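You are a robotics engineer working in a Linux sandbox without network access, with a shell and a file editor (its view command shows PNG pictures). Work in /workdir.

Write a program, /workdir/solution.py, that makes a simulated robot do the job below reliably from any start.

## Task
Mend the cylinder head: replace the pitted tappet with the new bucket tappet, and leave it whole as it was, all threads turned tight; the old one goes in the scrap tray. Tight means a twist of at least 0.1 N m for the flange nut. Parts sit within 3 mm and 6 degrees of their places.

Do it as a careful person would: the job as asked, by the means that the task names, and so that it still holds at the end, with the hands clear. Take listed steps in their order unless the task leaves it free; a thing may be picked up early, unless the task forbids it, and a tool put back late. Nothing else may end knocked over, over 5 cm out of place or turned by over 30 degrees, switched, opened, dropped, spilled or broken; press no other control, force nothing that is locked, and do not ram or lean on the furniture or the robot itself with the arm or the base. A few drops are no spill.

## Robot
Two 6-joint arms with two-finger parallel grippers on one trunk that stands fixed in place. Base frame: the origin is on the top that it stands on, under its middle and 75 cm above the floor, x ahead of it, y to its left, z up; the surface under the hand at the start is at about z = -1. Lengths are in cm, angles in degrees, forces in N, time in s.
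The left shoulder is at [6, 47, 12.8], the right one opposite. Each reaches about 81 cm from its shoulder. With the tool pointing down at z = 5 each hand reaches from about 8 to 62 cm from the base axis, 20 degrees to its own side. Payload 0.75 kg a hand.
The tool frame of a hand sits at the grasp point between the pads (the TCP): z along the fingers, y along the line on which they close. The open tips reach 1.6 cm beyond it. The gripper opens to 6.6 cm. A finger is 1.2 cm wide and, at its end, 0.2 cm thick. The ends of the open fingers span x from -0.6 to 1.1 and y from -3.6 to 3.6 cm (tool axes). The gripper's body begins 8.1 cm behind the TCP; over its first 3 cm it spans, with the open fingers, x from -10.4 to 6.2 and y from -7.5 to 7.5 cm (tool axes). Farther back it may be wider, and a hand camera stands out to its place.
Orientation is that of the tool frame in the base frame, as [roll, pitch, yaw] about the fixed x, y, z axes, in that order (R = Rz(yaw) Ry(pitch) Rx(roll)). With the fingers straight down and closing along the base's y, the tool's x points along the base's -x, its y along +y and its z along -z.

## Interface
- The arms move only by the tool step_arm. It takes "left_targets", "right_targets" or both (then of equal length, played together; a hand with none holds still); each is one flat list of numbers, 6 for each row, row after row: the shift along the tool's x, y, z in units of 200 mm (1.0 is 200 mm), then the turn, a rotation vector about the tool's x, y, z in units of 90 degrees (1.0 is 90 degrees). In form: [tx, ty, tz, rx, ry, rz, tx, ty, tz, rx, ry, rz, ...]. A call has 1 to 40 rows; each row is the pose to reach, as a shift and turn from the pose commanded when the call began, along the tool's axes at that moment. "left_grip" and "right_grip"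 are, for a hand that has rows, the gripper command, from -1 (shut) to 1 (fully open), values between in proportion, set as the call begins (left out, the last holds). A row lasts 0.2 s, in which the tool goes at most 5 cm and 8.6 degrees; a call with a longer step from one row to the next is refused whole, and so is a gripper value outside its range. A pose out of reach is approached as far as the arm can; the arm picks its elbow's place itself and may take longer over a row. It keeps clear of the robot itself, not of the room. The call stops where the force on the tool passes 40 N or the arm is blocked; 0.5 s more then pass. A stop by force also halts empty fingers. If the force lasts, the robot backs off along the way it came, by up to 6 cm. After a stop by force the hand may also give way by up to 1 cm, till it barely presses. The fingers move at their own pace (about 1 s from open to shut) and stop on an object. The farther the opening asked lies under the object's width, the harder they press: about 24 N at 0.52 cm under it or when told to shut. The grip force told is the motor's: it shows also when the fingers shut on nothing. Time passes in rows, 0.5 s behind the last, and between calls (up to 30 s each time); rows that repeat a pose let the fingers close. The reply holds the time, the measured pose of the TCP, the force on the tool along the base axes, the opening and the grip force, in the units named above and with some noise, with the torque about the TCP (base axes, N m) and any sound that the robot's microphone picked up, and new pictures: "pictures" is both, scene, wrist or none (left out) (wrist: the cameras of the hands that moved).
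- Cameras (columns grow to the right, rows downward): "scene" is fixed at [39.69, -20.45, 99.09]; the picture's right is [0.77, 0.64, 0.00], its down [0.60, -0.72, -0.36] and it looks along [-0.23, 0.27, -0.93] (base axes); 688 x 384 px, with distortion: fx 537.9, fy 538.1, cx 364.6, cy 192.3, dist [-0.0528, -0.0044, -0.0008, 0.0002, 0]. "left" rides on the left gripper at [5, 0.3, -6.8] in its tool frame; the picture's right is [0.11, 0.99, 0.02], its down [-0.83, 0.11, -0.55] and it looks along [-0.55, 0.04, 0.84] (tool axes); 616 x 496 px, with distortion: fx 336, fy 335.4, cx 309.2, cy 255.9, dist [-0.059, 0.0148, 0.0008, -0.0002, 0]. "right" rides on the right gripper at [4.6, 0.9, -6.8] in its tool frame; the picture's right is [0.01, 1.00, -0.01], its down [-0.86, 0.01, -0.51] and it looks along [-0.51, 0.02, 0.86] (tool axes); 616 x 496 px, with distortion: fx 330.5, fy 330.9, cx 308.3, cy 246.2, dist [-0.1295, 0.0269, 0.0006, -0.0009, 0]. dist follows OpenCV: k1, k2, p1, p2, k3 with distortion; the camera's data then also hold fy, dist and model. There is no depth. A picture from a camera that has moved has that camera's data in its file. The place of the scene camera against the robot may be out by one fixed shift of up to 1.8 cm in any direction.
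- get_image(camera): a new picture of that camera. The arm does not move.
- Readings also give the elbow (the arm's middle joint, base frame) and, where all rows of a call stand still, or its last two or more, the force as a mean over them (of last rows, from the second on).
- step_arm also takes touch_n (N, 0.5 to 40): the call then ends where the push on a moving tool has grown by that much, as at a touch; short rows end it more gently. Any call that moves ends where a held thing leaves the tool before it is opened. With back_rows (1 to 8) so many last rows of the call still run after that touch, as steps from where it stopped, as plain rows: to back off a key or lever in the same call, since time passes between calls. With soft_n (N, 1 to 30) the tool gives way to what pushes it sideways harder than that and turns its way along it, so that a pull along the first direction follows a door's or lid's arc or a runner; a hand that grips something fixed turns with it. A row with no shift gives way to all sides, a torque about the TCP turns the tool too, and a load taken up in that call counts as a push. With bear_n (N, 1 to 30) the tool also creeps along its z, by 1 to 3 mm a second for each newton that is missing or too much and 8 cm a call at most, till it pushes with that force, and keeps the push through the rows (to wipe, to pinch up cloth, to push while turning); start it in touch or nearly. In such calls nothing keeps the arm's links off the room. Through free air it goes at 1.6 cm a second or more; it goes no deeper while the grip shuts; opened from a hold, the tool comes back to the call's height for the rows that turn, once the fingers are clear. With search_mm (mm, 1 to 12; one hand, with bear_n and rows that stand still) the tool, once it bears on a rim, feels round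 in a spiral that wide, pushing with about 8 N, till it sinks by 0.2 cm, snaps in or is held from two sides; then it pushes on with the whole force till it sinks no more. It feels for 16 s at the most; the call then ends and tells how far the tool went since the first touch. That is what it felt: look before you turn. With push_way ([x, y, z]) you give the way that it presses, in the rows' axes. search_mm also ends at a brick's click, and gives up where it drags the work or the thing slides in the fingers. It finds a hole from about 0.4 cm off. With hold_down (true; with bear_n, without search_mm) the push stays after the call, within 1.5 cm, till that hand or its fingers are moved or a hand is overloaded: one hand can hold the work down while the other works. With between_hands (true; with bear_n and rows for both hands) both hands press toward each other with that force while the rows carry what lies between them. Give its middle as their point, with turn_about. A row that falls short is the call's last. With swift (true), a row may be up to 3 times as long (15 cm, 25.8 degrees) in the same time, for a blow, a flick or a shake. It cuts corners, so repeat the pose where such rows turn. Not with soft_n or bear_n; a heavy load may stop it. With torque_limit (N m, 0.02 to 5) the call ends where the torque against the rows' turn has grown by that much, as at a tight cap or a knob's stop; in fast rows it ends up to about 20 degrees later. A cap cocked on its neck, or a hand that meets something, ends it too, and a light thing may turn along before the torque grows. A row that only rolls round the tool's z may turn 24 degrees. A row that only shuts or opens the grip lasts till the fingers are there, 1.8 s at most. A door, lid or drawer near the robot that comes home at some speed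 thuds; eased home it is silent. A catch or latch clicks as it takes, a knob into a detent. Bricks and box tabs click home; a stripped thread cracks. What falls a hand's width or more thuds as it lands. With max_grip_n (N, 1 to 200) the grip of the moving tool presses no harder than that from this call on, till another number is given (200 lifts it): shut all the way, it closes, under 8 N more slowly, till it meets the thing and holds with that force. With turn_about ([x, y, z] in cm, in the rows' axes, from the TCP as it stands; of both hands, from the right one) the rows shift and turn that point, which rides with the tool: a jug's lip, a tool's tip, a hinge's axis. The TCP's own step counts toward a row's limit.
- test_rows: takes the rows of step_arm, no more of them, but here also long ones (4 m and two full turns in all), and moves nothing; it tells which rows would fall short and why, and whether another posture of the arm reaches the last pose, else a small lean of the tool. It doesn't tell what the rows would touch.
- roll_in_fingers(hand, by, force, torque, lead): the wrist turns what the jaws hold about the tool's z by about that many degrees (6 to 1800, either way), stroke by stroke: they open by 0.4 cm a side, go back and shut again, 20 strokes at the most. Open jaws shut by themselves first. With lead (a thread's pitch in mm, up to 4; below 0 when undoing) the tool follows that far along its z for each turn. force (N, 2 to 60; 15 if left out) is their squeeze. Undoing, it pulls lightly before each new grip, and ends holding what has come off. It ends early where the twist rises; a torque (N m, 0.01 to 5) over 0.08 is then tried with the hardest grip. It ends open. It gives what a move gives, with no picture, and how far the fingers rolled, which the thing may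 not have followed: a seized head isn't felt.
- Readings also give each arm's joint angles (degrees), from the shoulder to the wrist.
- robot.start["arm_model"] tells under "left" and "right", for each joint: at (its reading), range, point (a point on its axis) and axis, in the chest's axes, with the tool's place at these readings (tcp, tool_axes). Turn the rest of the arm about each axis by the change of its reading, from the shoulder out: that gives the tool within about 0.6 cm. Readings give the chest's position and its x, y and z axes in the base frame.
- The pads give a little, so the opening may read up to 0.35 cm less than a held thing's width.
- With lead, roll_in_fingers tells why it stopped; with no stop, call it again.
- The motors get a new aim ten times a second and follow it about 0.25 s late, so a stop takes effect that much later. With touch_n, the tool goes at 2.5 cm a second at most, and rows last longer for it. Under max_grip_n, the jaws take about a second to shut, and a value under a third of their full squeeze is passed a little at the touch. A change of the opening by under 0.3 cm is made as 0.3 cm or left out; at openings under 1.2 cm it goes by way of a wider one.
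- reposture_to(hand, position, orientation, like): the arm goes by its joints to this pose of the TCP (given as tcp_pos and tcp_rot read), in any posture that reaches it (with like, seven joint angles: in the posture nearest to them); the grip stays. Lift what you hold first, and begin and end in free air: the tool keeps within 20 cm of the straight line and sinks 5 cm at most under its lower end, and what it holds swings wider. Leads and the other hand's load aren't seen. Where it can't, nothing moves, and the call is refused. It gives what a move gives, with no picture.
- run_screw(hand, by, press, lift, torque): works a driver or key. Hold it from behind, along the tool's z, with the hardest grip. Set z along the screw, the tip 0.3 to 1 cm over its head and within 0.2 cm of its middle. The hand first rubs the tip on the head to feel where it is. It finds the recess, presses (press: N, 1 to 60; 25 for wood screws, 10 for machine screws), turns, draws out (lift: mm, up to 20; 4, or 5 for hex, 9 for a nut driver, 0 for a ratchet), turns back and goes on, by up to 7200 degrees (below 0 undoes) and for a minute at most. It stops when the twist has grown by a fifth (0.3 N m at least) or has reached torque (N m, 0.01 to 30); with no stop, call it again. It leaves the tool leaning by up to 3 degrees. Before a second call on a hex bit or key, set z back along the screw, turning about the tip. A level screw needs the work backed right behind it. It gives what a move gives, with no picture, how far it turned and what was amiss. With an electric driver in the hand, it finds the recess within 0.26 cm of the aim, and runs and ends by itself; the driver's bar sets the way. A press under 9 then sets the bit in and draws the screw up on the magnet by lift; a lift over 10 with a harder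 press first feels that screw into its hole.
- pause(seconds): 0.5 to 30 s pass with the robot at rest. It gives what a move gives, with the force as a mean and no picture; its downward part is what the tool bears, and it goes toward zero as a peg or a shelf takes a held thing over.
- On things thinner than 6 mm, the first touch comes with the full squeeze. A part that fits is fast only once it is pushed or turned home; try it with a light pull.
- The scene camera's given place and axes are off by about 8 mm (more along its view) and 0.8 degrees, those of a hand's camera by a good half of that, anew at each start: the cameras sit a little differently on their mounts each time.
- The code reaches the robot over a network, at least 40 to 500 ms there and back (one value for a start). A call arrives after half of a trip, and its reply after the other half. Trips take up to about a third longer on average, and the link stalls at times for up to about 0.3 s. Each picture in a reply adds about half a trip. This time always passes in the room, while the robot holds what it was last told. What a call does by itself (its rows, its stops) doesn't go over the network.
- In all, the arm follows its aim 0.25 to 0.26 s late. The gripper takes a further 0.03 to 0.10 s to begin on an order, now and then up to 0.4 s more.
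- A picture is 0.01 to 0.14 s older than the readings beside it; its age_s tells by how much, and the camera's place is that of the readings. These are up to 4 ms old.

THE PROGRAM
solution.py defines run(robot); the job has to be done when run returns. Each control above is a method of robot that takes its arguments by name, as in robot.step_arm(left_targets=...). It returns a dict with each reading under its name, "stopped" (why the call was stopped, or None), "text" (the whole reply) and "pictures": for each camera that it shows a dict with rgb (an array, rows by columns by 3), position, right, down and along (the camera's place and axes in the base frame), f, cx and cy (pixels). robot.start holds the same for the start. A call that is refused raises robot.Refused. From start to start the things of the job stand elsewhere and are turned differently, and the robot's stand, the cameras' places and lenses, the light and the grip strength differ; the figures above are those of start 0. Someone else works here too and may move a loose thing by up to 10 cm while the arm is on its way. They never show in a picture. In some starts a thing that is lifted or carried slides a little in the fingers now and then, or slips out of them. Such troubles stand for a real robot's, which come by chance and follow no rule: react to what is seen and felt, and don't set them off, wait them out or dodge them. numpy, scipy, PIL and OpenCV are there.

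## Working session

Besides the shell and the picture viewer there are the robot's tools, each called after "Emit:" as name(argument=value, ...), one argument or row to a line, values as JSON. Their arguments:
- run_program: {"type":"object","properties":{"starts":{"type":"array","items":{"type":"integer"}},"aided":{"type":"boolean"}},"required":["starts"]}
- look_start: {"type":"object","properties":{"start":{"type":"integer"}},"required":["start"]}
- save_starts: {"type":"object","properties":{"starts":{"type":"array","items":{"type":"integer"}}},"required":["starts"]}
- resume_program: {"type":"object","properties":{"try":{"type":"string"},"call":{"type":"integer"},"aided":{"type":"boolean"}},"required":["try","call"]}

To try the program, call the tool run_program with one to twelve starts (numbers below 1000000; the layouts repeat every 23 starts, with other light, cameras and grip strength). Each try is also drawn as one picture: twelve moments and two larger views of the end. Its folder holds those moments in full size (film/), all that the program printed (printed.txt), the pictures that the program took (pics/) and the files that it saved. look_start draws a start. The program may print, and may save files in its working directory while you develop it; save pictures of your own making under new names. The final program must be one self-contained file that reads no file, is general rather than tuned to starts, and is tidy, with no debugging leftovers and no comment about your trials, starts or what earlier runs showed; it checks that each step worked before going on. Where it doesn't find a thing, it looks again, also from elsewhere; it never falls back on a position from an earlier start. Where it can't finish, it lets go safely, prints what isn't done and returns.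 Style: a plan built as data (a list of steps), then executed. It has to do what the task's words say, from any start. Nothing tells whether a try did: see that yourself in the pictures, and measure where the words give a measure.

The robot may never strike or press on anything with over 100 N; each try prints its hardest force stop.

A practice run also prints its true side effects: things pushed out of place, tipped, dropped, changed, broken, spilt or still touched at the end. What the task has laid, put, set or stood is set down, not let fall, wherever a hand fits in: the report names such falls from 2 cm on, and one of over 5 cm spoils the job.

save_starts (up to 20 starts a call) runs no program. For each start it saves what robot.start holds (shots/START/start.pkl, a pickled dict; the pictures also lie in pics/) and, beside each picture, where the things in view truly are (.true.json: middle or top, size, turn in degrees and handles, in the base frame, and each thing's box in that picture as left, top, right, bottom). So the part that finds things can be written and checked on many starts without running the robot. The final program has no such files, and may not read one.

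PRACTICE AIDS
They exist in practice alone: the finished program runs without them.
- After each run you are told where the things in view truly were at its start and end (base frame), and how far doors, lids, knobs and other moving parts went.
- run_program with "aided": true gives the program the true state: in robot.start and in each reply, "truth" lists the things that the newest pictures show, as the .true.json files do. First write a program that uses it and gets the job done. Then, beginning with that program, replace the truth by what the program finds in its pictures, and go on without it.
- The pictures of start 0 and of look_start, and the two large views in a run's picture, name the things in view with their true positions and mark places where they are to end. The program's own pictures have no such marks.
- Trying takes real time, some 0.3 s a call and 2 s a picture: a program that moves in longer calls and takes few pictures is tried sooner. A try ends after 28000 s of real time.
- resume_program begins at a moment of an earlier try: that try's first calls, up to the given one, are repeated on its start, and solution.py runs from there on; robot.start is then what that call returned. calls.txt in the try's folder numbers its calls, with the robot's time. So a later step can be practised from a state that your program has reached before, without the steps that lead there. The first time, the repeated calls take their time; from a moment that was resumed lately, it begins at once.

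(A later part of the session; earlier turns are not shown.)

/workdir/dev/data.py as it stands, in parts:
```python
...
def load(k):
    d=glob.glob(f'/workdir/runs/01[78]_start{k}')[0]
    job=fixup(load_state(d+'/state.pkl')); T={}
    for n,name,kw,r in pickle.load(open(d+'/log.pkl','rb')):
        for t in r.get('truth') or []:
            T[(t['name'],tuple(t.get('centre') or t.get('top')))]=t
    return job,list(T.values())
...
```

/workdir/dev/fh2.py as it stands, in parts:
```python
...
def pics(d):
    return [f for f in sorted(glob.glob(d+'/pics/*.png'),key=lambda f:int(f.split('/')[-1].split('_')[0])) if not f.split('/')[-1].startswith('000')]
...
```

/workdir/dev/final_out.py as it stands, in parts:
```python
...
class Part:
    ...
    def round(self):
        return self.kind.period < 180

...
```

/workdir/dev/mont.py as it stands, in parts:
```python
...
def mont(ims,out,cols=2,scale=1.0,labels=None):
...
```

Emit:
run_program(
  starts=[81,82,83,84,85,86,87,88,89,90,91,92],
)

```text
start 81: the program ran to its end; ended at 1759 s after 746 calls; force stops 0; side effects: none; picture: runs/035_start81/film.png
truly, at the start (base frame, cm): bucket tappet middle [15.6, -11.0, 9.0], turned 102.0 degrees; bucket tappet middle [14.8, -7.3, 9.0], turned 102.0 degrees; bucket tappet middle [13.0, 1.2, 9.0], turned 102.0 degrees; bucket tappet middle [24.2, 0.3, 1.0], turned 62.0 degrees; camshaft middle [13.7, -2.2, 12.0], turned 102.0 degrees; cam bearing cap middle [14.3, -4.9, 12.8], turned 102.0 degrees; cam bearing cap middle [12.5, 3.7, 12.8], turned 102.0 degrees; flange nut middle [16.4, -4.4, 14.4], turned -3.0 degrees; flange nut middle [12.1, -5.4, 14.3], turned -133.0 degrees; flange nut middle [14.6, 4.1, 14.4], turned -14.0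 degrees; flange nut middle [10.3, 3.2, 14.3], turned 102.0 degrees; pitted tappet middle [11.9, 6.1, 9.0], turned 102.0 degrees; scrap tray top [6.3, 27.1, 0.1], turned -98.0 degrees; camshaft rest middle [33.2, -30.7, 1.7], turned 68.0 degrees; red scrap tray middle [6.3, 27.1, 1.0], turned 82.0 degrees
truly, at the end (base frame, cm): bucket tappet middle [15.6, -11.0, 9.0], turned 102.0 degrees; bucket tappet middle [14.8, -7.3, 9.0], turned 102.0 degrees; bucket tappet middle [13.0, 1.2, 9.0], turned 102.0 degrees; bucket tappet middle [11.9, 6.1, 9.0], turned 158.0 degrees; camshaft middle [13.7, -2.3, 12.0], turned 102.0 degrees; cam bearing cap middle [14.3, -4.9, 12.7], turned 102.0 degrees; cam bearing cap middle [12.5, 3.6, 12.7], turned 102.0 degrees; flange nut middle [16.4, -4.4, 14.3], turned 165.0 degrees; flange nut middle [12.1, -5.4, 14.3], turned 163.0 degrees; flange nut middle [14.6, 4.1, 14.3], turned 164.0 degrees; flange nut middle [10.3, 3.2, 14.3], turned 163.0 degrees; pitted tappet middle [6.2, 27.2, 1.4], turned -135.0 degrees; scrap tray top [6.3, 27.1, 0.1], turned -98.0 degrees; camshaft rest middle [33.2, -30.7, 1.7], turned 68.0 degrees; red scrap tray middle [6.3, 27.1, 1.0], turned 82.0 degrees
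The head is mended.

start 82: the program ran to its end; ended at 1904 s after 822 calls; force stops 0; side effects: none; picture: runs/035_start82/film.png
truly, at the start (base frame, cm): 
truly, at the end (base frame, cm): 
The head is mended.

start 83: the program ran to its end; ended at 2163 s after 782 calls; force stops 0; side effects: none; picture: runs/035_start83/film.png
truly, at the start (base frame, cm): bucket tappet middle [14.5, 4.6, 9.1], turned -90.0 degrees; bucket tappet middle [14.5, 0.9, 9.1], turned -90.0 degrees; bucket tappet middle [4.4, -26.4, 1.2], turned -151.0 degrees; bucket tappet middle [14.5, -7.8, 9.1], turned -90.0 degrees; bucket tappet middle [14.4, -16.5, 9.1], turned -90.0 degrees; camshaft middle [14.5, -4.4, 12.1], turned -90.0 degrees; cam bearing cap middle [14.5, -1.6, 12.9], turned -90.0 degrees; cam bearing cap middle [14.4, -10.3, 12.9], turned -90.0 degrees; flange nut middle [12.3, -1.6, 14.4], turned -90.0 degrees; flange nut middle [16.7, -1.6, 14.5], turned 116.0 degrees; flange nut middle [12.3, -10.3, 14.5], turned 109.0 degrees; flange nut middle [16.6, -10.3, 14.4], turned -90.0 degrees; red scrap tray middle [15.1, -28.6, 1.2], turned 167.0 degrees; cylinder head leaflet middle [34.9, -5.6, 14.0], turned -90.0 degrees
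truly, at the end (base frame, cm): bucket tappet middle [14.5, 4.6, 9.1], turned -90.0 degrees; bucket tappet middle [14.5, 0.9, 9.1], turned -90.0 degrees; bucket tappet middle [14.5, -7.8, 9.1], turned -90.0 degrees; bucket tappet middle [14.4, -16.5, 9.1], turned -90.0 degrees; camshaft middle [14.5, -4.3, 12.1], turned -90.0 degrees; cam bearing cap middle [14.5, -1.6, 12.9], turned -91.0 degrees; cam bearing cap middle [14.4, -10.2, 12.9], turned -90.0 degrees; flange nut middle [12.3, -1.6, 14.4], turned -169.0 degrees; flange nut middle [16.7, -1.6, 14.4], turned 76.0 degrees; flange nut middle [12.3, -10.3, 14.4], turned 76.0 degrees; flange nut middle [16.6, -10.3, 14.4], turned 9.0 degrees; pitted tappet middle [15.4, -28.5, 1.6], turned 129.0 degrees; red scrap tray middle [15.1, -28.6, 1.2], turned 167.0 degrees; cylinder head leaflet middle [49.9, -10.8, 14.0], turned -83.0 degrees
While trying to take the camshaft off and lay it aside: the camshaft slipped out of the fingers.
While trying to screw the first nut on: the first nut slipped out of the fingers.
The head is mended.

start 84: the program ran to its end; ended at 1602 s after 724 calls; force stops 0; side effects: none; picture: runs/035_start84/film.png
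truly, at the start (base frame, cm): bucket tappet middle [15.7, -17.7, 8.2], turned 86.0 degrees; bucket tappet middle [28.6, 1.5, 0.4], turned 63.0 degrees; bucket tappet middle [16.9, -0.5, 8.2], turned 86.0 degrees; camshaft middle [16.3, -8.8, 11.2], turned 86.0 degrees; cam bearing cap middle [16.1, -11.5, 11.9], turned 86.0 degrees; cam bearing cap middle [16.8, -3.0, 11.9], turned 86.0 degrees; flange nut middle [18.3, -11.7, 13.4], turned 86.0 degrees; flange nut middle [14.0, -11.4, 13.4], turned 86.0 degrees; flange nut middle [18.9, -3.1, 13.6], turned -100.0 degrees; flange nut middle [14.6, -2.8, 13.6], turned -100.0 degrees; pitted tappet middle [16.6, -5.4, 8.2], turned 86.0 degrees; camshaft rest middle [22.7, -38.8, 1.1], turned 44.0 degrees; red scrap tray middle [15.1, 19.3, 0.3], turned -75.0 degrees
truly, at the end (base frame, cm): bucket tappet middle [15.7, -17.7, 8.2], turned 86.0 degrees; bucket tappet middle [16.6, -5.4, 8.2], turned -4.0 degrees; bucket tappet middle [16.9, -0.5, 8.2], turned 86.0 degrees; camshaft middle [16.4, -8.8, 11.2], turned 86.0 degrees; cam bearing cap middle [16.2, -11.5, 11.9], turned 87.0 degrees; cam bearing cap middle [16.7, -3.0, 11.9], turned 86.0 degrees; flange nut middle [18.3, -11.7, 13.4], turned 57.0 degrees; flange nut middle [14.0, -11.4, 13.4], turned -63.0 degrees; flange nut middle [18.9, -3.1, 13.4], turned -3.0 degrees; flange nut middle [14.6, -2.8, 13.4], turned -2.0 degrees; pitted tappet middle [15.4, 19.2, 0.8], turned -113.0 degrees; scrap tray top [15.2, 19.2, -0.5], turned 105.0 degrees; camshaft rest middle [22.7, -38.8, 1.1], turned 44.0 degrees; red scrap tray middle [15.2, 19.2, 0.3], turned -75.0 degrees
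While trying to slacken the second nut a little: the second nut does not turn.
While trying to slacken the second nut a little: the second nut does not turn.
While trying to slacken the second nut a little: the second nut does not turn.
The head is mended.

start 85: the program ran to its end; ended at 837 s after 135 calls; force stops 0; side effects: none; picture: runs/035_start85/film.png
truly, at the start (base frame, cm): bucket tappet middle [17.5, 2.4, 8.2], turned -93.0 degrees; bucket tappet middle [17.3, -1.4, 8.2], turned -93.0 degrees; bucket tappet middle [17.0, -6.3, 8.2], turned -93.0 degrees; bucket tappet middle [16.9, -10.1, 8.2], turned -93.0 degrees; bucket tappet middle [4.7, -29.6, 0.3], turned -73.0 degrees; bucket tappet middle [16.4, -18.8, 8.2], turned -93.0 degrees; camshaft middle [17.0, -6.6, 11.2], turned -93.0 degrees; cam bearing cap middle [17.2, -3.9, 12.0], turned -93.0 degrees; cam bearing cap middle [16.7, -12.6, 12.0], turned -93.0 degrees; flange nut middle [15.0, -3.7, 13.5], turned -93.0 degrees; flange nut middle [19.3, -4.0, 13.7], turned -177.0 degrees; flange nut middle [14.6, -12.5, 13.5], turned -93.0 degrees; flange nut middle [18.9, -12.7, 13.5], turned -93.0 degrees; pitted tappet middle [16.6, -15.0, 8.2], turned -93.0 degrees; scrap tray top [20.6, -33.1, -0.6], turned -50.0 degrees; cylinder head leaflet middle [38.7, -21.7, 11.7], turned -88.0 degrees
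truly, at the end (base frame, cm): bucket tappet middle [17.5, 2.4, 8.2], turned -93.0 degrees; bucket tappet middle [17.3, -1.4, 8.2], turned -93.0 degrees; bucket tappet middle [17.0, -6.3, 8.2], turned -93.0 degrees; bucket tappet middle [16.9, -10.1, 8.2], turned -93.0 degrees; bucket tappet middle [-3.2, -25.6, 0.3], turned -73.0 degrees; bucket tappet middle [16.4, -18.8, 8.2], turned -93.0 degrees; camshaft middle [17.0, -6.6, 11.2], turned -93.0 degrees; cam bearing cap middle [17.2, -3.9, 12.0], turned -93.0 degrees; cam bearing cap middle [16.7, -12.6, 12.0], turned -93.0 degrees; flange nut middle [15.0, -3.7, 13.5], turned -93.0 degrees; flange nut middle [19.3, -4.0, 13.7], turned -177.0 degrees; flange nut middle [14.6, -12.5, 13.5], turned -93.0 degrees; flange nut middle [18.9, -12.7, 13.5], turned -93.0 degrees; pitted tappet middle [16.6, -15.0, 8.2], turned -93.0 degrees; scrap tray top [20.6, -33.1, -0.6], turned -50.0 degrees; red scrap tray middle [20.6, -33.1, 0.2], turned 130.0 degrees
While trying to find the new tappet: the new tappet is no longer where it was.
While trying to find the new tappet: the new tappet was not found.
While trying to find the new tappet: the new tappet was not found.
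While trying to find the new tappet: the new tappet was not found.
While trying to find the new tappet: the new tappet was not found.
While trying to find the new tappet: the new tappet was not found.
While trying to find the new tappet: the new tappet was not found.
While trying to find the new tappet: the new tappet was not found.
Not done: find the new tappet (the new tappet was not found); slacken the first nut a little; slacken the second nut a little; slacken the third nut a little; slacken the fourth nut a little; slacken the first nut a little; slacken the second nut a little; slacken the third nut a little; slacken the fourth nut a little; take the first nut off and lay it aside; take the second nut off and lay it aside; take the third nut off and lay it aside; take the fourth nut off and lay it aside; take the first bearing cap off and lay it aside; take the second bearing cap off and lay it aside; take the camshaft off and lay it aside; see that the first nut lies aside; see that the second nut lies aside; see that the third nut lies aside; see that the fourth nut lies aside; see that the first bearing cap lies aside; see that the second bearing cap lies aside; find the pitted tappet; draw the pitted tappet out of its seat; put the pitted tappet in the scrap tray; fit the new tappet in place of the pitted tappet; put the camshaft back; put the first bearing cap back; put the second bearing cap back; screw the first nut on; screw the second nut on; screw the third nut on; screw the fourth nut on; turn the first nut tight; turn the second nut tight; turn the third nut tight; turn the fourth nut tight.

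start 86: the program ran to its end; ended at 1952 s after 844 calls; force stops 0; side effects: none; picture: runs/035_start86/film.png
truly, at the start (base frame, cm): bucket tappet middle [12.9, -16.7, 8.4], turned 87.0 degrees; bucket tappet middle [13.1, -13.1, 8.4], turned 87.0 degrees; bucket tappet middle [16.0, 29.7, 0.9], turned -119.0 degrees; bucket tappet middle [13.6, -4.8, 8.4], turned 87.0 degrees; bucket tappet middle [13.9, -0.1, 8.4], turned 87.0 degrees; camshaft middle [13.4, -8.1, 11.3], turned 87.0 degrees; cam bearing cap middle [13.2, -10.7, 12.0], turned 87.0 degrees; cam bearing cap middle [13.7, -2.4, 12.0], turned 87.0 degrees; flange nut middle [15.3, -10.9, 13.6], turned 67.0 degrees; flange nut middle [11.2, -10.6, 13.7], turned 109.0 degrees; flange nut middle [15.8, -2.6, 13.5], turned 87.0 degrees; flange nut middle [11.6, -2.3, 13.5], turned 87.0 degrees; scrap tray top [11.4, 16.6, 0.0], turned 133.0 degrees; camshaft rest middle [21.0, -37.4, 1.6], turned 36.0 degrees
truly, at the end (base frame, cm): bucket tappet middle [12.9, -16.7, 8.4], turned 87.0 degrees; bucket tappet middle [13.1, -13.1, 8.4], turned 87.0 degrees; bucket tappet middle [13.4, -8.4, 8.4], turned -157.0 degrees; bucket tappet middle [13.6, -4.8, 8.4], turned 87.0 degrees; bucket tappet middle [13.9, -0.1, 8.4], turned 87.0 degrees; camshaft middle [13.4, -8.0, 11.3], turned 87.0 degrees; cam bearing cap middle [13.3, -10.7, 12.0], turned 87.0 degrees; cam bearing cap middle [13.7, -2.4, 12.0], turned 87.0 degrees; flange nut middle [15.3, -10.9, 13.5], turned 140.0 degrees; flange nut middle [11.2, -10.6, 13.5], turned 78.0 degrees; flange nut middle [15.8, -2.6, 13.5], turned -160.0 degrees; flange nut middle [11.6, -2.3, 13.5], turned 137.0 degrees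; pitted tappet middle [11.3, 16.3, 1.2], turned 126.0 degrees; scrap tray top [11.5, 16.4, 0.0], turned 133.0 degrees; camshaft rest middle [21.0, -37.4, 1.6], turned 36.0 degrees; red scrap tray middle [11.5, 16.4, 0.8], turned -47.0 degrees
While trying to fit the new tappet in place of the pitted tappet: the new tappet has turned in the fingers.
The head is mended.

start 87: the program ran to its end; ended at 2018 s after 828 calls; force stops 0; side effects: none; picture: runs/035_start87/film.png
truly, at the start (base frame, cm): bucket tappet middle [14.1, -13.5, 8.7], turned 88.0 degrees; bucket tappet middle [14.4, -4.8, 8.7], turned 88.0 degrees; bucket tappet middle [14.8, 4.0, 8.7], turned 88.0 degrees; bucket tappet middle [31.3, 18.1, 0.7], turned 122.0 degrees; camshaft middle [14.4, -4.5, 11.7], turned 88.0 degrees; cam bearing cap middle [14.3, -7.2, 12.4], turned 88.0 degrees; cam bearing cap middle [14.7, 1.5, 12.4], turned 88.0 degrees; flange nut middle [16.5, -7.3, 14.0], turned 88.0 degrees; flange nut middle [12.2, -7.2, 14.1], turned 14.0 degrees; flange nut middle [16.9, 1.4, 14.0], turned 88.0 degrees; flange nut middle [12.5, 1.6, 14.0], turned 88.0 degrees; pitted tappet middle [14.9, 7.7, 8.7], turned 88.0 degrees; scrap tray top [17.9, 27.5, -0.2], turned -82.0 degrees; red scrap tray middle [17.9, 27.5, 0.7], turned 98.0 degrees; camshaft rest middle [29.3, -35.4, 1.4], turned 80.0 degrees
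truly, at the end (base frame, cm): bucket tappet middle [14.1, -13.5, 8.7], turned 88.0 degrees; bucket tappet middle [14.4, -4.8, 8.7], turned 88.0 degrees; bucket tappet middle [14.8, 4.0, 8.7], turned 88.0 degrees; bucket tappet middle [14.9, 7.7, 8.7], turned 164.0 degrees; camshaft middle [14.4, -4.4, 11.7], turned 88.0 degrees; cam bearing cap middle [14.4, -7.2, 12.4], turned 87.0 degrees; cam bearing cap middle [14.7, 1.4, 12.4], turned -92.0 degrees; flange nut middle [16.5, -7.3, 14.0], turned 83.0 degrees; flange nut middle [12.2, -7.2, 14.0], turned 84.0 degrees; flange nut middle [16.9, 1.4, 14.0], turned 86.0 degrees; flange nut middle [12.5, 1.6, 14.0], turned 85.0 degrees; pitted tappet middle [17.9, 27.1, 1.1], turned 158.0 degrees; scrap tray top [17.9, 27.4, -0.2], turned -82.0 degrees; camshaft rest middle [29.3, -35.4, 1.4], turned 80.0 degrees; red scrap tray middle [17.9, 27.4, 0.7], turned 98.0 degrees
While trying to put the first bearing cap back: the first bearing cap slipped out of the fingers.
While trying to put the second bearing cap back: the second bearing cap slipped out of the fingers.
While trying to put the second bearing cap back: the second bearing cap slipped out of the fingers.
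The head is mended.

start 88: the program ran to its end; ended at 1945 s after 829 calls; force stops 0; side effects: none; picture: runs/035_start88/film.png
truly, at the start (base frame, cm): bucket tappet middle [14.5, 4.9, 8.0], turned -80.0 degrees; bucket tappet middle [15.1, 1.4, 8.0], turned -80.0 degrees; bucket tappet middle [16.5, -6.6, 8.0], turned -80.0 degrees; bucket tappet middle [3.4, -13.2, 0.6], turned -173.0 degrees; camshaft middle [15.9, -3.4, 10.8], turned -80.0 degrees; cam bearing cap middle [15.5, -0.9, 11.5], turned -80.0 degrees; cam bearing cap middle [16.9, -8.9, 11.5], turned -80.0 degrees; flange nut middle [13.5, -1.2, 13.0], turned -80.0 degrees; flange nut middle [17.5, -0.5, 13.2], turned -132.0 degrees; flange nut middle [14.8, -9.3, 13.1], turned -72.0 degrees; flange nut middle [18.9, -8.6, 13.0], turned -80.0 degrees; pitted tappet middle [17.3, -11.2, 8.0], turned -80.0 degrees; scrap tray top [11.0, -27.0, -0.2], turned -56.0 degrees; cylinder head leaflet middle [46.9, -12.9, 12.4], turned -93.0 degrees; red scrap tray middle [11.0, -27.0, 0.6], turned 124.0 degrees
truly, at the end (base frame, cm): bucket tappet middle [14.5, 4.9, 8.0], turned -80.0 degrees; bucket tappet middle [15.1, 1.4, 8.0], turned -80.0 degrees; bucket tappet middle [16.5, -6.6, 8.0], turned -80.0 degrees; bucket tappet middle [17.3, -11.2, 8.0], turned 29.0 degrees; camshaft middle [15.9, -3.4, 10.8], turned -80.0 degrees; cam bearing cap middle [15.5, -0.9, 11.5], turned -81.0 degrees; cam bearing cap middle [16.9, -8.9, 11.5], turned -79.0 degrees; flange nut middle [13.5, -1.2, 13.0], turned -18.0 degrees; flange nut middle [17.5, -0.5, 13.0], turned -76.0 degrees; flange nut middle [14.8, -9.3, 13.0], turned -20.0 degrees; flange nut middle [18.9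, -8.6, 13.0], turned -21.0 degrees; pitted tappet middle [11.0, -27.0, 1.0], turned 100.0 degrees; scrap tray top [11.0, -27.0, -0.2], turned -56.0 degrees; red scrap tray middle [11.0, -27.0, 0.6], turned 124.0 degrees; cylinder head leaflet middle [46.9, -12.9, 12.4], turned -93.0 degrees; camshaft rest middle [-4.8, 19.7, 1.4], turned -75.0 degrees
The head is mended.

start 89: the program ran to its end; ended at 1563 s after 710 calls; force stops 0; side effects: none; picture: runs/035_start89/film.png
truly, at the start (base frame, cm): bucket tappet middle [8.6, -32.9, 0.4], turned 56.0 degrees; camshaft middle [16.2, -4.2, 11.3], turned -82.0 degrees; cam bearing cap middle [15.8, -1.4, 12.1], turned -82.0 degrees; cam bearing cap middle [17.0, -10.1, 12.1], turned -82.0 degrees; flange nut middle [13.6, -1.7, 13.6], turned -82.0 degrees; flange nut middle [18.0, -1.1, 13.6], turned -82.0 degrees; flange nut middle [14.9, -10.4, 13.8], turned 61.0 degrees; flange nut middle [19.2, -9.7, 13.6], turned -82.0 degrees; scrap tray top [21.2, -26.8, -0.5], turned -90.0 degrees; red scrap tray middle [21.2, -26.8, 0.3], turned 90.0 degrees; cylinder head leaflet middle [49.0, -11.8, 11.9], turned -96.0 degrees
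truly, at the end (base frame, cm): bucket tappet middle [15.4, 1.0, 8.3], turned -82.0 degrees; bucket tappet middle [16.7, -7.6, 8.3], turned -82.0 degrees; bucket tappet middle [17.9, -16.2, 8.3], turned -82.0 degrees; camshaft middle [16.2, -4.1, 11.3], turned -82.0 degrees; cam bearing cap middle [15.7, -1.4, 12.1], turned -82.0 degrees; cam bearing cap middle [17.0, -10.1, 12.1], turned -82.0 degrees; flange nut middle [13.6, -1.7, 13.6], turned 80.0 degrees; flange nut middle [18.0, -1.1, 13.6], turned 86.0 degrees; flange nut middle [14.9, -10.4, 13.6], turned -32.0 degrees; flange nut middle [19.2, -9.7, 13.6], turned 85.0 degrees; pitted tappet middle [21.3, -27.2, 0.8], turned -45.0 degrees; scrap tray top [21.2, -26.8, -0.5], turned -90.0 degrees; red scrap tray middle [21.2, -26.8, 0.3], turned 90.0 degrees; camshaft rest middle [-2.7, 26.3, 1.2], turned -71.0 degrees; cylinder head leaflet middle [49.0, -11.8, 11.9], turned -96.0 degrees
The head is mended.

start 90: the program ran to its end; ended at 1978 s after 876 calls; force stops 0; side effects: none; picture: runs/035_start90/film.png
truly, at the start (base frame, cm): bucket tappet middle [12.6, 9.7, 8.0], turned -86.0 degrees; bucket tappet middle [12.8, 6.2, 8.0], turned -86.0 degrees; bucket tappet middle [13.2, 1.5, 8.0], turned -86.0 degrees; bucket tappet middle [13.4, -2.0, 8.0], turned -86.0 degrees; bucket tappet middle [5.4, -24.3, 0.5], turned 38.0 degrees; camshaft middle [13.2, 1.2, 10.8], turned -86.0 degrees; cam bearing cap middle [13.0, 3.8, 11.5], turned -86.0 degrees; cam bearing cap middle [13.6, -4.4, 11.5], turned -86.0 degrees; flange nut middle [10.9, 3.7, 13.0], turned 128.0 degrees; flange nut middle [15.0, 4.0, 12.9], turned -86.0 degrees; flange nut middle [11.5,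 -4.5, 13.0], turned 37.0 degrees; flange nut middle [15.7, -4.2, 13.0], turned 27.0 degrees; pitted tappet middle [13.8, -6.7, 8.0], turned -86.0 degrees; scrap tray top [17.2, -23.9, -0.4], turned 85.0 degrees; cylinder head leaflet middle [39.3, 13.6, 12.9], turned -98.0 degrees; red scrap tray middle [17.2, -23.9, 0.4], turned -95.0 degrees
truly, at the end (base frame, cm): bucket tappet middle [12.6, 9.7, 8.0], turned -86.0 degrees; bucket tappet middle [12.8, 6.2, 8.0], turned -86.0 degrees; bucket tappet middle [13.2, 1.5, 8.0], turned -86.0 degrees; bucket tappet middle [13.4, -2.0, 8.0], turned -86.0 degrees; bucket tappet middle [13.8, -6.7, 8.0], turned 120.0 degrees; camshaft middle [13.2, 1.3, 10.8], turned -86.0 degrees; cam bearing cap middle [13.0, 3.8, 11.5], turned -86.0 degrees; cam bearing cap middle [13.6, -4.3, 11.5], turned -87.0 degrees; flange nut middle [10.9, 3.7, 12.9], turned 12.0 degrees; flange nut middle [15.0, 4.0, 12.9], turned 13.0 degrees; flange nut middle [11.5, -4.5, 12.9], turned 14.0 degrees; flange nut middle [15.7, -4.2, 12.9], turned -45.0 degrees; pitted tappet middle [17.4, -23.2, 0.8], turned -79.0 degrees; scrap tray top [17.2, -23.8, -0.4], turned 85.0 degrees; red scrap tray middle [17.2, -23.8, 0.4], turned -95.0 degrees; cylinder head leaflet middle [39.3, 13.7, 12.9], turned -97.0 degrees
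While trying to slacken the second nut a little: the second nut does not turn.
While trying to slacken the second nut a little: the second nut does not turn.
While trying to slacken the second nut a little: the second nut does not turn.
The head is mended.

start 91: the program ran to its end; ended at 1760 s after 820 calls; force stops 0; side effects: none; picture: runs/035_start91/film.png
truly, at the start (base frame, cm): bucket tappet middle [14.5, 2.4, 7.9], turned -97.0 degrees; bucket tappet middle [14.1, -1.1, 7.9], turned -97.0 degrees; bucket tappet middle [0.1, -23.9, 0.4], turned -27.0 degrees; bucket tappet middle [13.2, -9.3, 7.9], turned -97.0 degrees; bucket tappet middle [12.6, -13.9, 7.9], turned -97.0 degrees; camshaft middle [13.5, -6.0, 10.7], turned -97.0 degrees; cam bearing cap middle [13.8, -3.4, 11.5], turned -97.0 degrees; cam bearing cap middle [12.9, -11.6, 11.5], turned -97.0 degrees; flange nut middle [11.8, -3.2, 12.9], turned -97.0 degrees; flange nut middle [15.9, -3.7, 12.9], turned -97.0 degrees; flange nut middle [10.8, -11.4, 12.9], turned -97.0 degrees; flange nut middle [14.9, -11.9, 13.1], turned 146.0 degrees; scrap tray top [17.1, -31.8, -0.4], turned 61.0 degrees; red scrap tray middle [17.1, -31.8, 0.4], turned -119.0 degrees; shampoo bottle middle [35.6, 79.5, 4.6], turned -97.0 degrees; polish bottle middle [28.2, 80.4, 4.6], turned -97.0 degrees
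truly, at the end (base frame, cm): bucket tappet middle [14.5, 2.4, 7.9], turned -97.0 degrees; bucket tappet middle [14.1, -1.1, 7.9], turned -97.0 degrees; bucket tappet middle [13.2, -9.3, 7.9], turned -97.0 degrees; bucket tappet middle [12.6, -13.9, 7.9], turned -97.0 degrees; camshaft middle [13.6, -6.0, 10.7], turned -97.0 degrees; cam bearing cap middle [13.8, -3.5, 11.5], turned -97.0 degrees; cam bearing cap middle [12.9, -11.6, 11.5], turned -98.0 degrees; flange nut middle [11.8, -3.2, 12.9], turned -89.0 degrees; flange nut middle [15.9, -3.7, 12.9], turned -91.0 degrees; flange nut middle [10.8, -11.4, 12.9], turned -87.0 degrees; flange nut middle [14.9, -11.9, 12.9], turned -88.0 degrees; pitted tappet middle [16.9, -31.8, 0.8], turned -1.0 degrees; scrap tray top [17.1, -31.8, -0.4], turned 61.0 degrees; red scrap tray middle [17.1, -31.8, 0.4], turned -119.0 degrees; camshaft rest middle [2.6, 26.4, 1.1], turned -95.0 degrees; cylinder head leaflet middle [38.0, -1.2, 13.1], turned -87.0 degrees
While trying to put the camshaft back: the camshaft slipped out of the fingers.
While trying to turn the first nut tight: the first nut still turns.
While trying to turn the second nut tight: the second nut still turns.
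The head is mended.

start 92: the program ran to its end; ended at 1748 s after 807 calls; force stops 0; side effects: none; picture: runs/035_start92/film.png
truly, at the start (base frame, cm): bucket tappet middle [13.3, -15.1, 7.9], turned 93.0 degrees; bucket tappet middle [13.1, -11.4, 7.9], turned 93.0 degrees; bucket tappet middle [29.9, 6.3, 0.3], turned 49.0 degrees; bucket tappet middle [12.5, 1.8, 7.9], turned 93.0 degrees; camshaft middle [12.9, -6.4, 10.8], turned 93.0 degrees; cam bearing cap middle [13.0, -9.0, 11.5], turned 93.0 degrees; cam bearing cap middle [12.6, -0.6, 11.5], turned 93.0 degrees; flange nut middle [15.1, -9.0, 13.2], turned -100.0 degrees; flange nut middle [10.9, -9.1, 13.1], turned -119.0 degrees; flange nut middle [14.7, -0.5, 13.0], turned 93.0 degrees; flange nut middle [10.5, -0.7, 13.0], turned 93.0 degrees; pitted tappet middle [12.7, -3.0, 7.9], turned 93.0 degrees; scrap tray top [8.6, 18.5, -0.6], turned 167.0 degrees; camshaft rest middle [24.3, -37.2, 1.1], turned 73.0 degrees; red scrap tray middle [8.6, 18.5, 0.3], turned -13.0 degrees
truly, at the end (base frame, cm): bucket tappet middle [13.3, -15.1, 7.9], turned 93.0 degrees; bucket tappet middle [13.1, -11.4, 7.9], turned 93.0 degrees; bucket tappet middle [12.9, -6.7, 7.9], turned 93.0 degrees; bucket tappet middle [12.7, -3.0, 7.9], turned 130.0 degrees; bucket tappet middle [12.5, 1.8, 7.9], turned 93.0 degrees; bucket tappet middle [12.4, 5.4, 7.9], turned 93.0 degrees; camshaft middle [12.9, -6.3, 10.8], turned 93.0 degrees; cam bearing cap middle [13.0, -9.1, 11.5], turned 93.0 degrees; cam bearing cap middle [12.6, -0.6, 11.5], turned 93.0 degrees; flange nut middle [15.1, -9.0, 13.0], turned 140.0 degrees; flange nut middle [10.9, -9.1, 13.0], turned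 80.0 degrees; flange nut middle [14.7, -0.5, 13.0], turned -159.0 degrees; flange nut middle [10.5, -0.7, 13.0], turned 81.0 degrees; pitted tappet middle [8.6, 18.3, 0.7], turned 175.0 degrees; scrap tray top [8.6, 18.4, -0.6], turned 167.0 degrees; camshaft rest middle [24.3, -37.2, 1.1], turned 73.0 degrees
The head is mended.
```

```bash
cd /workdir; head -60 runs/035_start85/calls.txt | cut -c1-160; ls runs/035_start85/pics/*.png | wc -l; cat dev/multi.py dev/mont.py
```

```text
1 2.0 s step_arm
2 4.4 s step_arm
3 6.5 s step_arm
4 8.7 s step_arm
5 11.1 s step_arm
6 13.5 s step_arm
7 16.1 s step_arm
8 20.2 s step_arm
9 23.4 s step_arm
10 27.2 s step_arm
11 30.3 s step_arm
12 34.5 s step_arm
13 36.3 s step_arm
14 39.0 s step_arm
15 40.9 s step_arm
16 43.2 s step_arm
17 45.3 s step_arm
18 47.5 s step_arm
19 49.9 s step_arm
20 52.3 s step_arm
21 54.8 s step_arm
22 59.1 s step_arm
23 62.3 s step_arm
24 66.2 s step_arm
25 69.3 s step_arm
26 73.7 s step_arm
27 75.6 s step_arm
28 79.3 s step_arm
29 109.8 s step_arm
30 114.5 s step_arm
31 120.5 s step_arm
32 126.2 s step_arm
33 133.8 s step_arm
34 141.4 s step_arm
35 156.0 s step_arm
36 164.7 s step_arm
37 172.1 s step_arm
38 176.2 s step_arm
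39 188.8 s step_arm
40 193.0 s step_arm
41 202.8 s step_arm
42 216.5 s step_arm
43 226.4 s step_arm
44 233.4 s step_arm
45 237.5 s step_arm
46 250.4 s step_arm
47 256.8 s step_arm
48 261.7 s step_arm
49 271.9 s step_arm
50 277.0 s step_arm
51 282.8 s step_arm
52 289.0 s step_arm
53 296.3 s step_arm
54 300.6 s step_arm
55 306.1 s step_arm
56 314.4 s step_arm
57 320.6 s step_arm
58 330.4 s step_arm
59 334.7 s step_arm
60 339.1 s step_arm
101
# multi.py RUN start:call ... -> view/a.png (plain pictures)
from data import *
ims=[];lab=[]
for a in sys.argv[2:]:
    s,c=a.split(':'); f,c=pic_of(f'{sys.argv[1]}_start{s}',int(c)); im=cv2.imread(f)
    ims.append(cv2.resize(im,None,fx=.75,fy=.75,interpolation=cv2.INTER_AREA) if len(sys.argv)>6 else im); lab.append(f'{s}:{c}')
sheet(ims,'/workdir/view/a.png',2 if len(ims)<=4 else 3,lab)
import sys, cv2, numpy as np, os
def mont(ims,out,cols=2,scale=1.0,labels=None):
    ims=[cv2.imread(i) if isinstance(i,str) else i for i in ims]
    ims=[cv2.resize(i,None,fx=scale,fy=scale,interpolation=cv2.INTER_AREA if scale<1 else cv2.INTER_CUBIC) for i in ims]
    H=max(i.shape[0] for i in ims); W=max(i.shape[1] for i in ims)
    rows=(len(ims)+cols-1)//cols
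    g=np.zeros((rows*H,cols*W,3),np.uint8)
    for k,i in enumerate(ims):
        if labels: cv2.putText(i,str(labels[k]),(4,16),0,0.5,(0,0,0),3); cv2.putText(i,str(labels[k]),(4,16),0,0.5,(0,255,255),1)
        g[k//cols*H:k//cols*H+i.shape[0],k%cols*W:k%cols*W+i.shape[1]]=i
    cv2.imwrite(out,g)
if __name__=='__main__':
    mont(sys.argv[4:],sys.argv[1],int(sys.argv[2]),float(sys.argv[3]),[os.path.basename(a)[:-4] for a in sys.argv[4:]])
```

```bash
cd /workdir; cat > dev/pics.sh <<'E'
#!/bin/sh
# pics.sh RUN_startK from to cols scale  (index in the order taken) -> view/a.png
cd /workdir; python3 dev/mont.py view/a.png $4 $5 $(ls runs/$1/pics/*.png | grep -v /000_ | sort -t/ -k4 -n | sed -n "$2,$3p")
E
sh dev/pics.sh 035_start85 25 44 5 0.6
```

```text
(no output)
```

View /workdir/view/a.png

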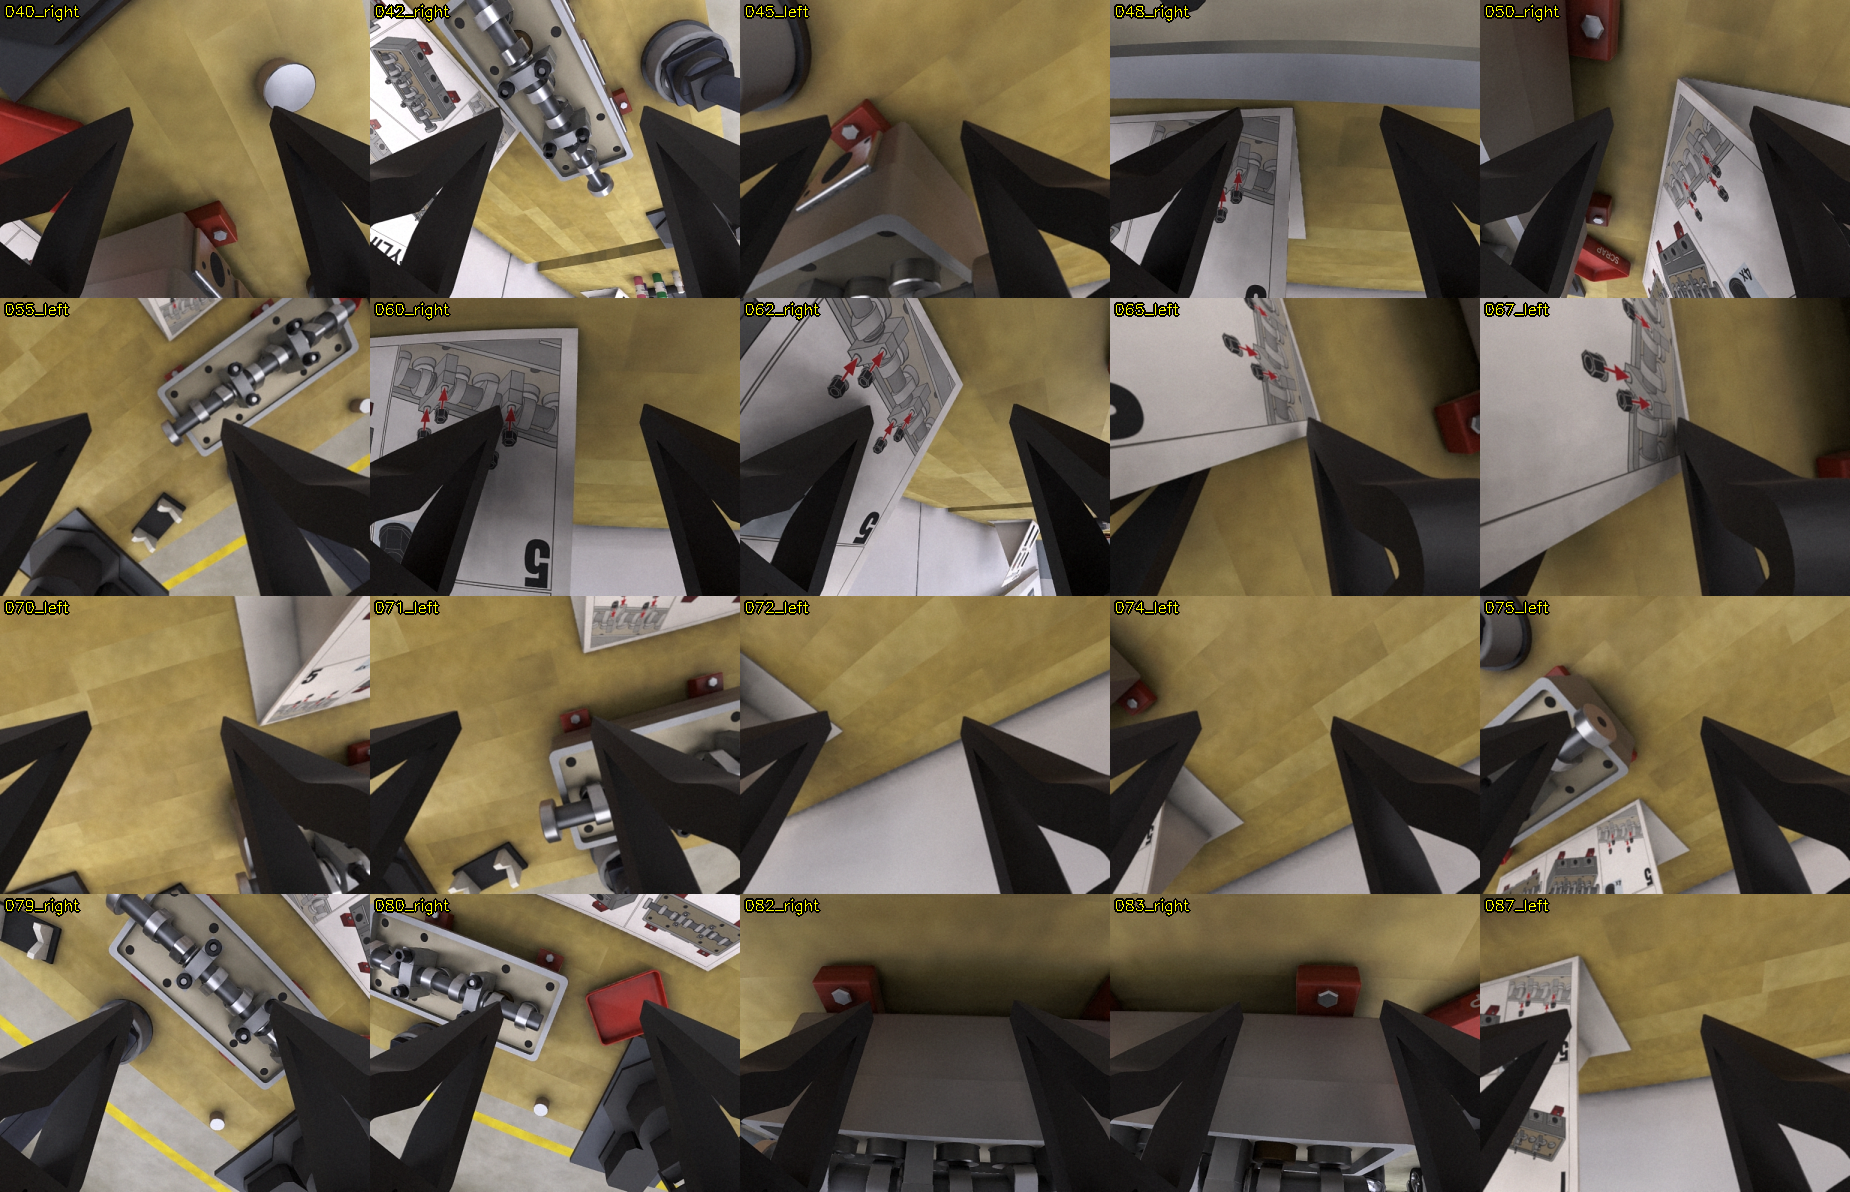

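View /workdir/runs/035_start83/film.png

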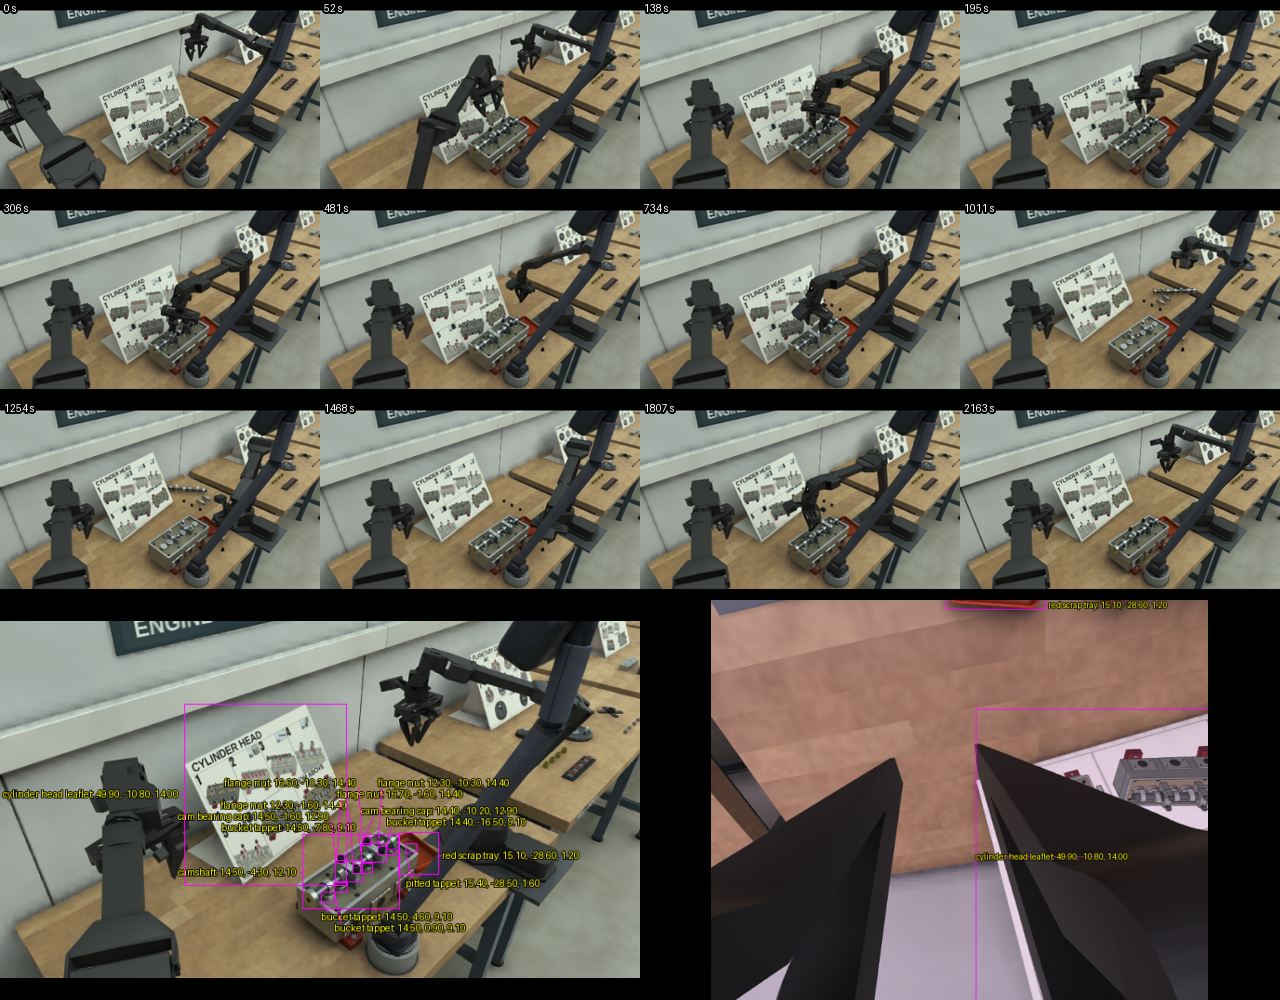

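```bash
cd /workdir; cat runs/035_start83/pics/100_right.json 2>/dev/null | head -c 600; ls runs/035_start83/pics/*.png | wc -l; python3 - <<'E'
import glob,json,numpy as np
F=sorted(glob.glob('/workdir/runs/035_start83/pics/*.png'),key=lambda f:int(f.split('/')[-1].split('_')[0]))
F=[f for f in F if '/000_' not in f]
for i,f in enumerate(F[75:125],76):
    j=json.load(open(f[:-4]+'.json')); print(i,f.split('/')[-1],np.round(j['position']),np.round(j['along'],1),j.get('clock') or j.get('time') or '')
E
```

```text
181
76 382_right.png [ 48. -41.  28.] [-0.2  0.2 -1. ] 
77 383_right.png [ 35. -45.  30.] [-0.2  0.2 -1. ] 
78 385_right.png [ 35. -59.  29.] [-0.1  0.2 -1. ] 
79 386_right.png [ 31. -64.  27.] [-0.1  0.2 -1. ] 
80 389_right.png [ 26. -45.  19.] [ 0.1 -0.9 -0.5] 
81 390_right.png [ 37. -47.  22.] [ 0.1 -0.5 -0.9] 
82 391_right.png [ 18. -63.  18.] [ 0.1 -0.8 -0.6] 
83 393_right.png [ 27. -67.  14.] [ 0.4  0.4 -0.8] 
84 394_right.png [ 27. -67.  13.] [ 0.4  0.4 -0.8] 
85 399_right.png [ 27. -67.   9.] [ 0.4  0.4 -0.8] 
86 402_right.png [ 36. -59.  15.] [ 0.5  0.3 -0.8] 
87 403_right.png [ 40. -56.  18.] [ 0.5  0.2 -0.8] 
88 410_right.png [ 40. -56.  16.] [ 0.6  0.2 -0.8] 
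89 411_right.png [ 39. -55.  26.] [ 0.4  0.1 -0.9] 
90 412_right.png [ 30. -42.  19.] [ 0.7 -0.6 -0.4] 
91 413_right.png [ 58. -46.  23.] [-0.2 -0.2 -1. ] 
92 414_right.png [ 38. -57.  21.] [-0.6 -0.2 -0.8] 
93 417_right.png [ 37. -49.  11.] [ 0.8 -0.2 -0.6] 
94 418_right.png [ 37. -49.  11.] [ 0.8 -0.2 -0.6] 
95 422_right.png [ 38. -51.   8.] [ 0.8 -0.2 -0.6] 
96 424_right.png [ 44. -57.  14.] [ 0.1  0.8 -0.6] 
97 429_right.png [ 45. -59.  10.] [ 0.2  0.8 -0.6] 
98 430_right.png [ 44. -50.  27.] [ 0.2  0.2 -1. ] 
99 431_right.png [ 27. -44.  20.] [ 0.8 -0.3 -0.5] 
100 432_right.png [ 56. -40.  22.] [-0.2 -0.3 -0.9] 
101 435_right.png [ 35. -60.  23.] [-0.1  0.2 -1. ] 
102 437_right.png [15. -1. 32.] [-0.2 -0.1 -1. ] 
103 438_right.png [15. -9. 32.] [-0.2 -0.  -1. ] 
104 439_right.png [ 15. -10.  24.] [ 0.1  0.7 -0.7] 
105 440_right.png [ 14. -10.  19.] [ 0.1  0.7 -0.7] 
106 443_right.png [ 15. -10.  17.] [ 0.   0.7 -0.7] 
107 444_right.png [ 15. -10.  19.] [ 0.   0.7 -0.7] 
108 445_right.png [ 17. -29.  27.] [-0.   0.5 -0.9] 
109 450_right.png [ 11. -24.  13.] [ 0.5 -0.5 -0.7] 
110 451_right.png [ -1. -24.  13.] [ 0.7 -0.3 -0.7] 
111 453_right.png [ -1. -24.  11.] [ 0.7 -0.3 -0.7] 
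112 457_right.png [ -1. -24.   9.] [ 0.7 -0.3 -0.7] 
113 459_right.png [ 14. -10.  25.] [ 0.1  0.7 -0.7] 
114 460_right.png [ 14. -10.  19.] [ 0.   0.7 -0.7] 
115 464_right.png [ 14. -10.  17.] [ 0.1  0.7 -0.7] 
116 467_right.png [ 14. -10.  20.] [ 0.1  0.7 -0.7] 
117 468_right.png [ 3. -0. 22.] [ 0.8 -0.3 -0.5] 
118 470_right.png [ 42. -55.  13.] [ 0.4  0.4 -0.8] 
119 471_right.png [ 42. -54.  12.] [ 0.4  0.4 -0.8] 
120 476_right.png [ 42. -54.   9.] [ 0.4  0.4 -0.8] 
121 479_right.png [ 14. -11.  25.] [ 0.1  0.6 -0.8] 
122 481_right.png [ 15. -12.  20.] [ 0.   0.7 -0.7] 
123 489_right.png [ 14. -12.  18.] [ 0.   0.8 -0.6] 
124 492_right.png [ 14. -12.  22.] [ 0.1  0.8 -0.6] 
125 494_right.png [ 31. -50.  13.] [ 0.   0.6 -0.8] 
```

```bash
cd /workdir; sh dev/pics.sh 035_start83 68 79 4 0.7;  python3 - <<'E'
import glob,json,numpy as np
F=sorted(glob.glob('/workdir/runs/035_start83/pics/*.png'),key=lambda f:int(f.split('/')[-1].split('_')[0]))
F=[f for f in F if '/000_' not in f]
for i,f in enumerate(F[67:77],68):
    j=json.load(open(f[:-4]+'.json')); print(i,f.split('/')[-1],np.round(j['position']),np.round(j['along'],1))
E
```

```text
68 362_right.png [ 15. -15.  25.] [ 0.1  0.6 -0.8]
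69 363_right.png [ 30. -56.  15.] [ 0.   0.6 -0.8]
70 368_right.png [ 30. -56.  13.] [ 0.   0.6 -0.8]
71 370_right.png [ 14. -11.  24.] [ 0.1  0.6 -0.8]
72 376_right.png [ 14. -11.  19.] [ 0.1  0.6 -0.8]
73 377_right.png [ 14. -11.  21.] [ 0.1  0.6 -0.8]
74 379_right.png [ 39. -55.  28.] [ 0.3  0.2 -0.9]
75 380_right.png [ 55. -52.  28.] [-0.1  0.2 -1. ]
76 382_right.png [ 48. -41.  28.] [-0.2  0.2 -1. ]
77 383_right.png [ 35. -45.  30.] [-0.2  0.2 -1. ]
```

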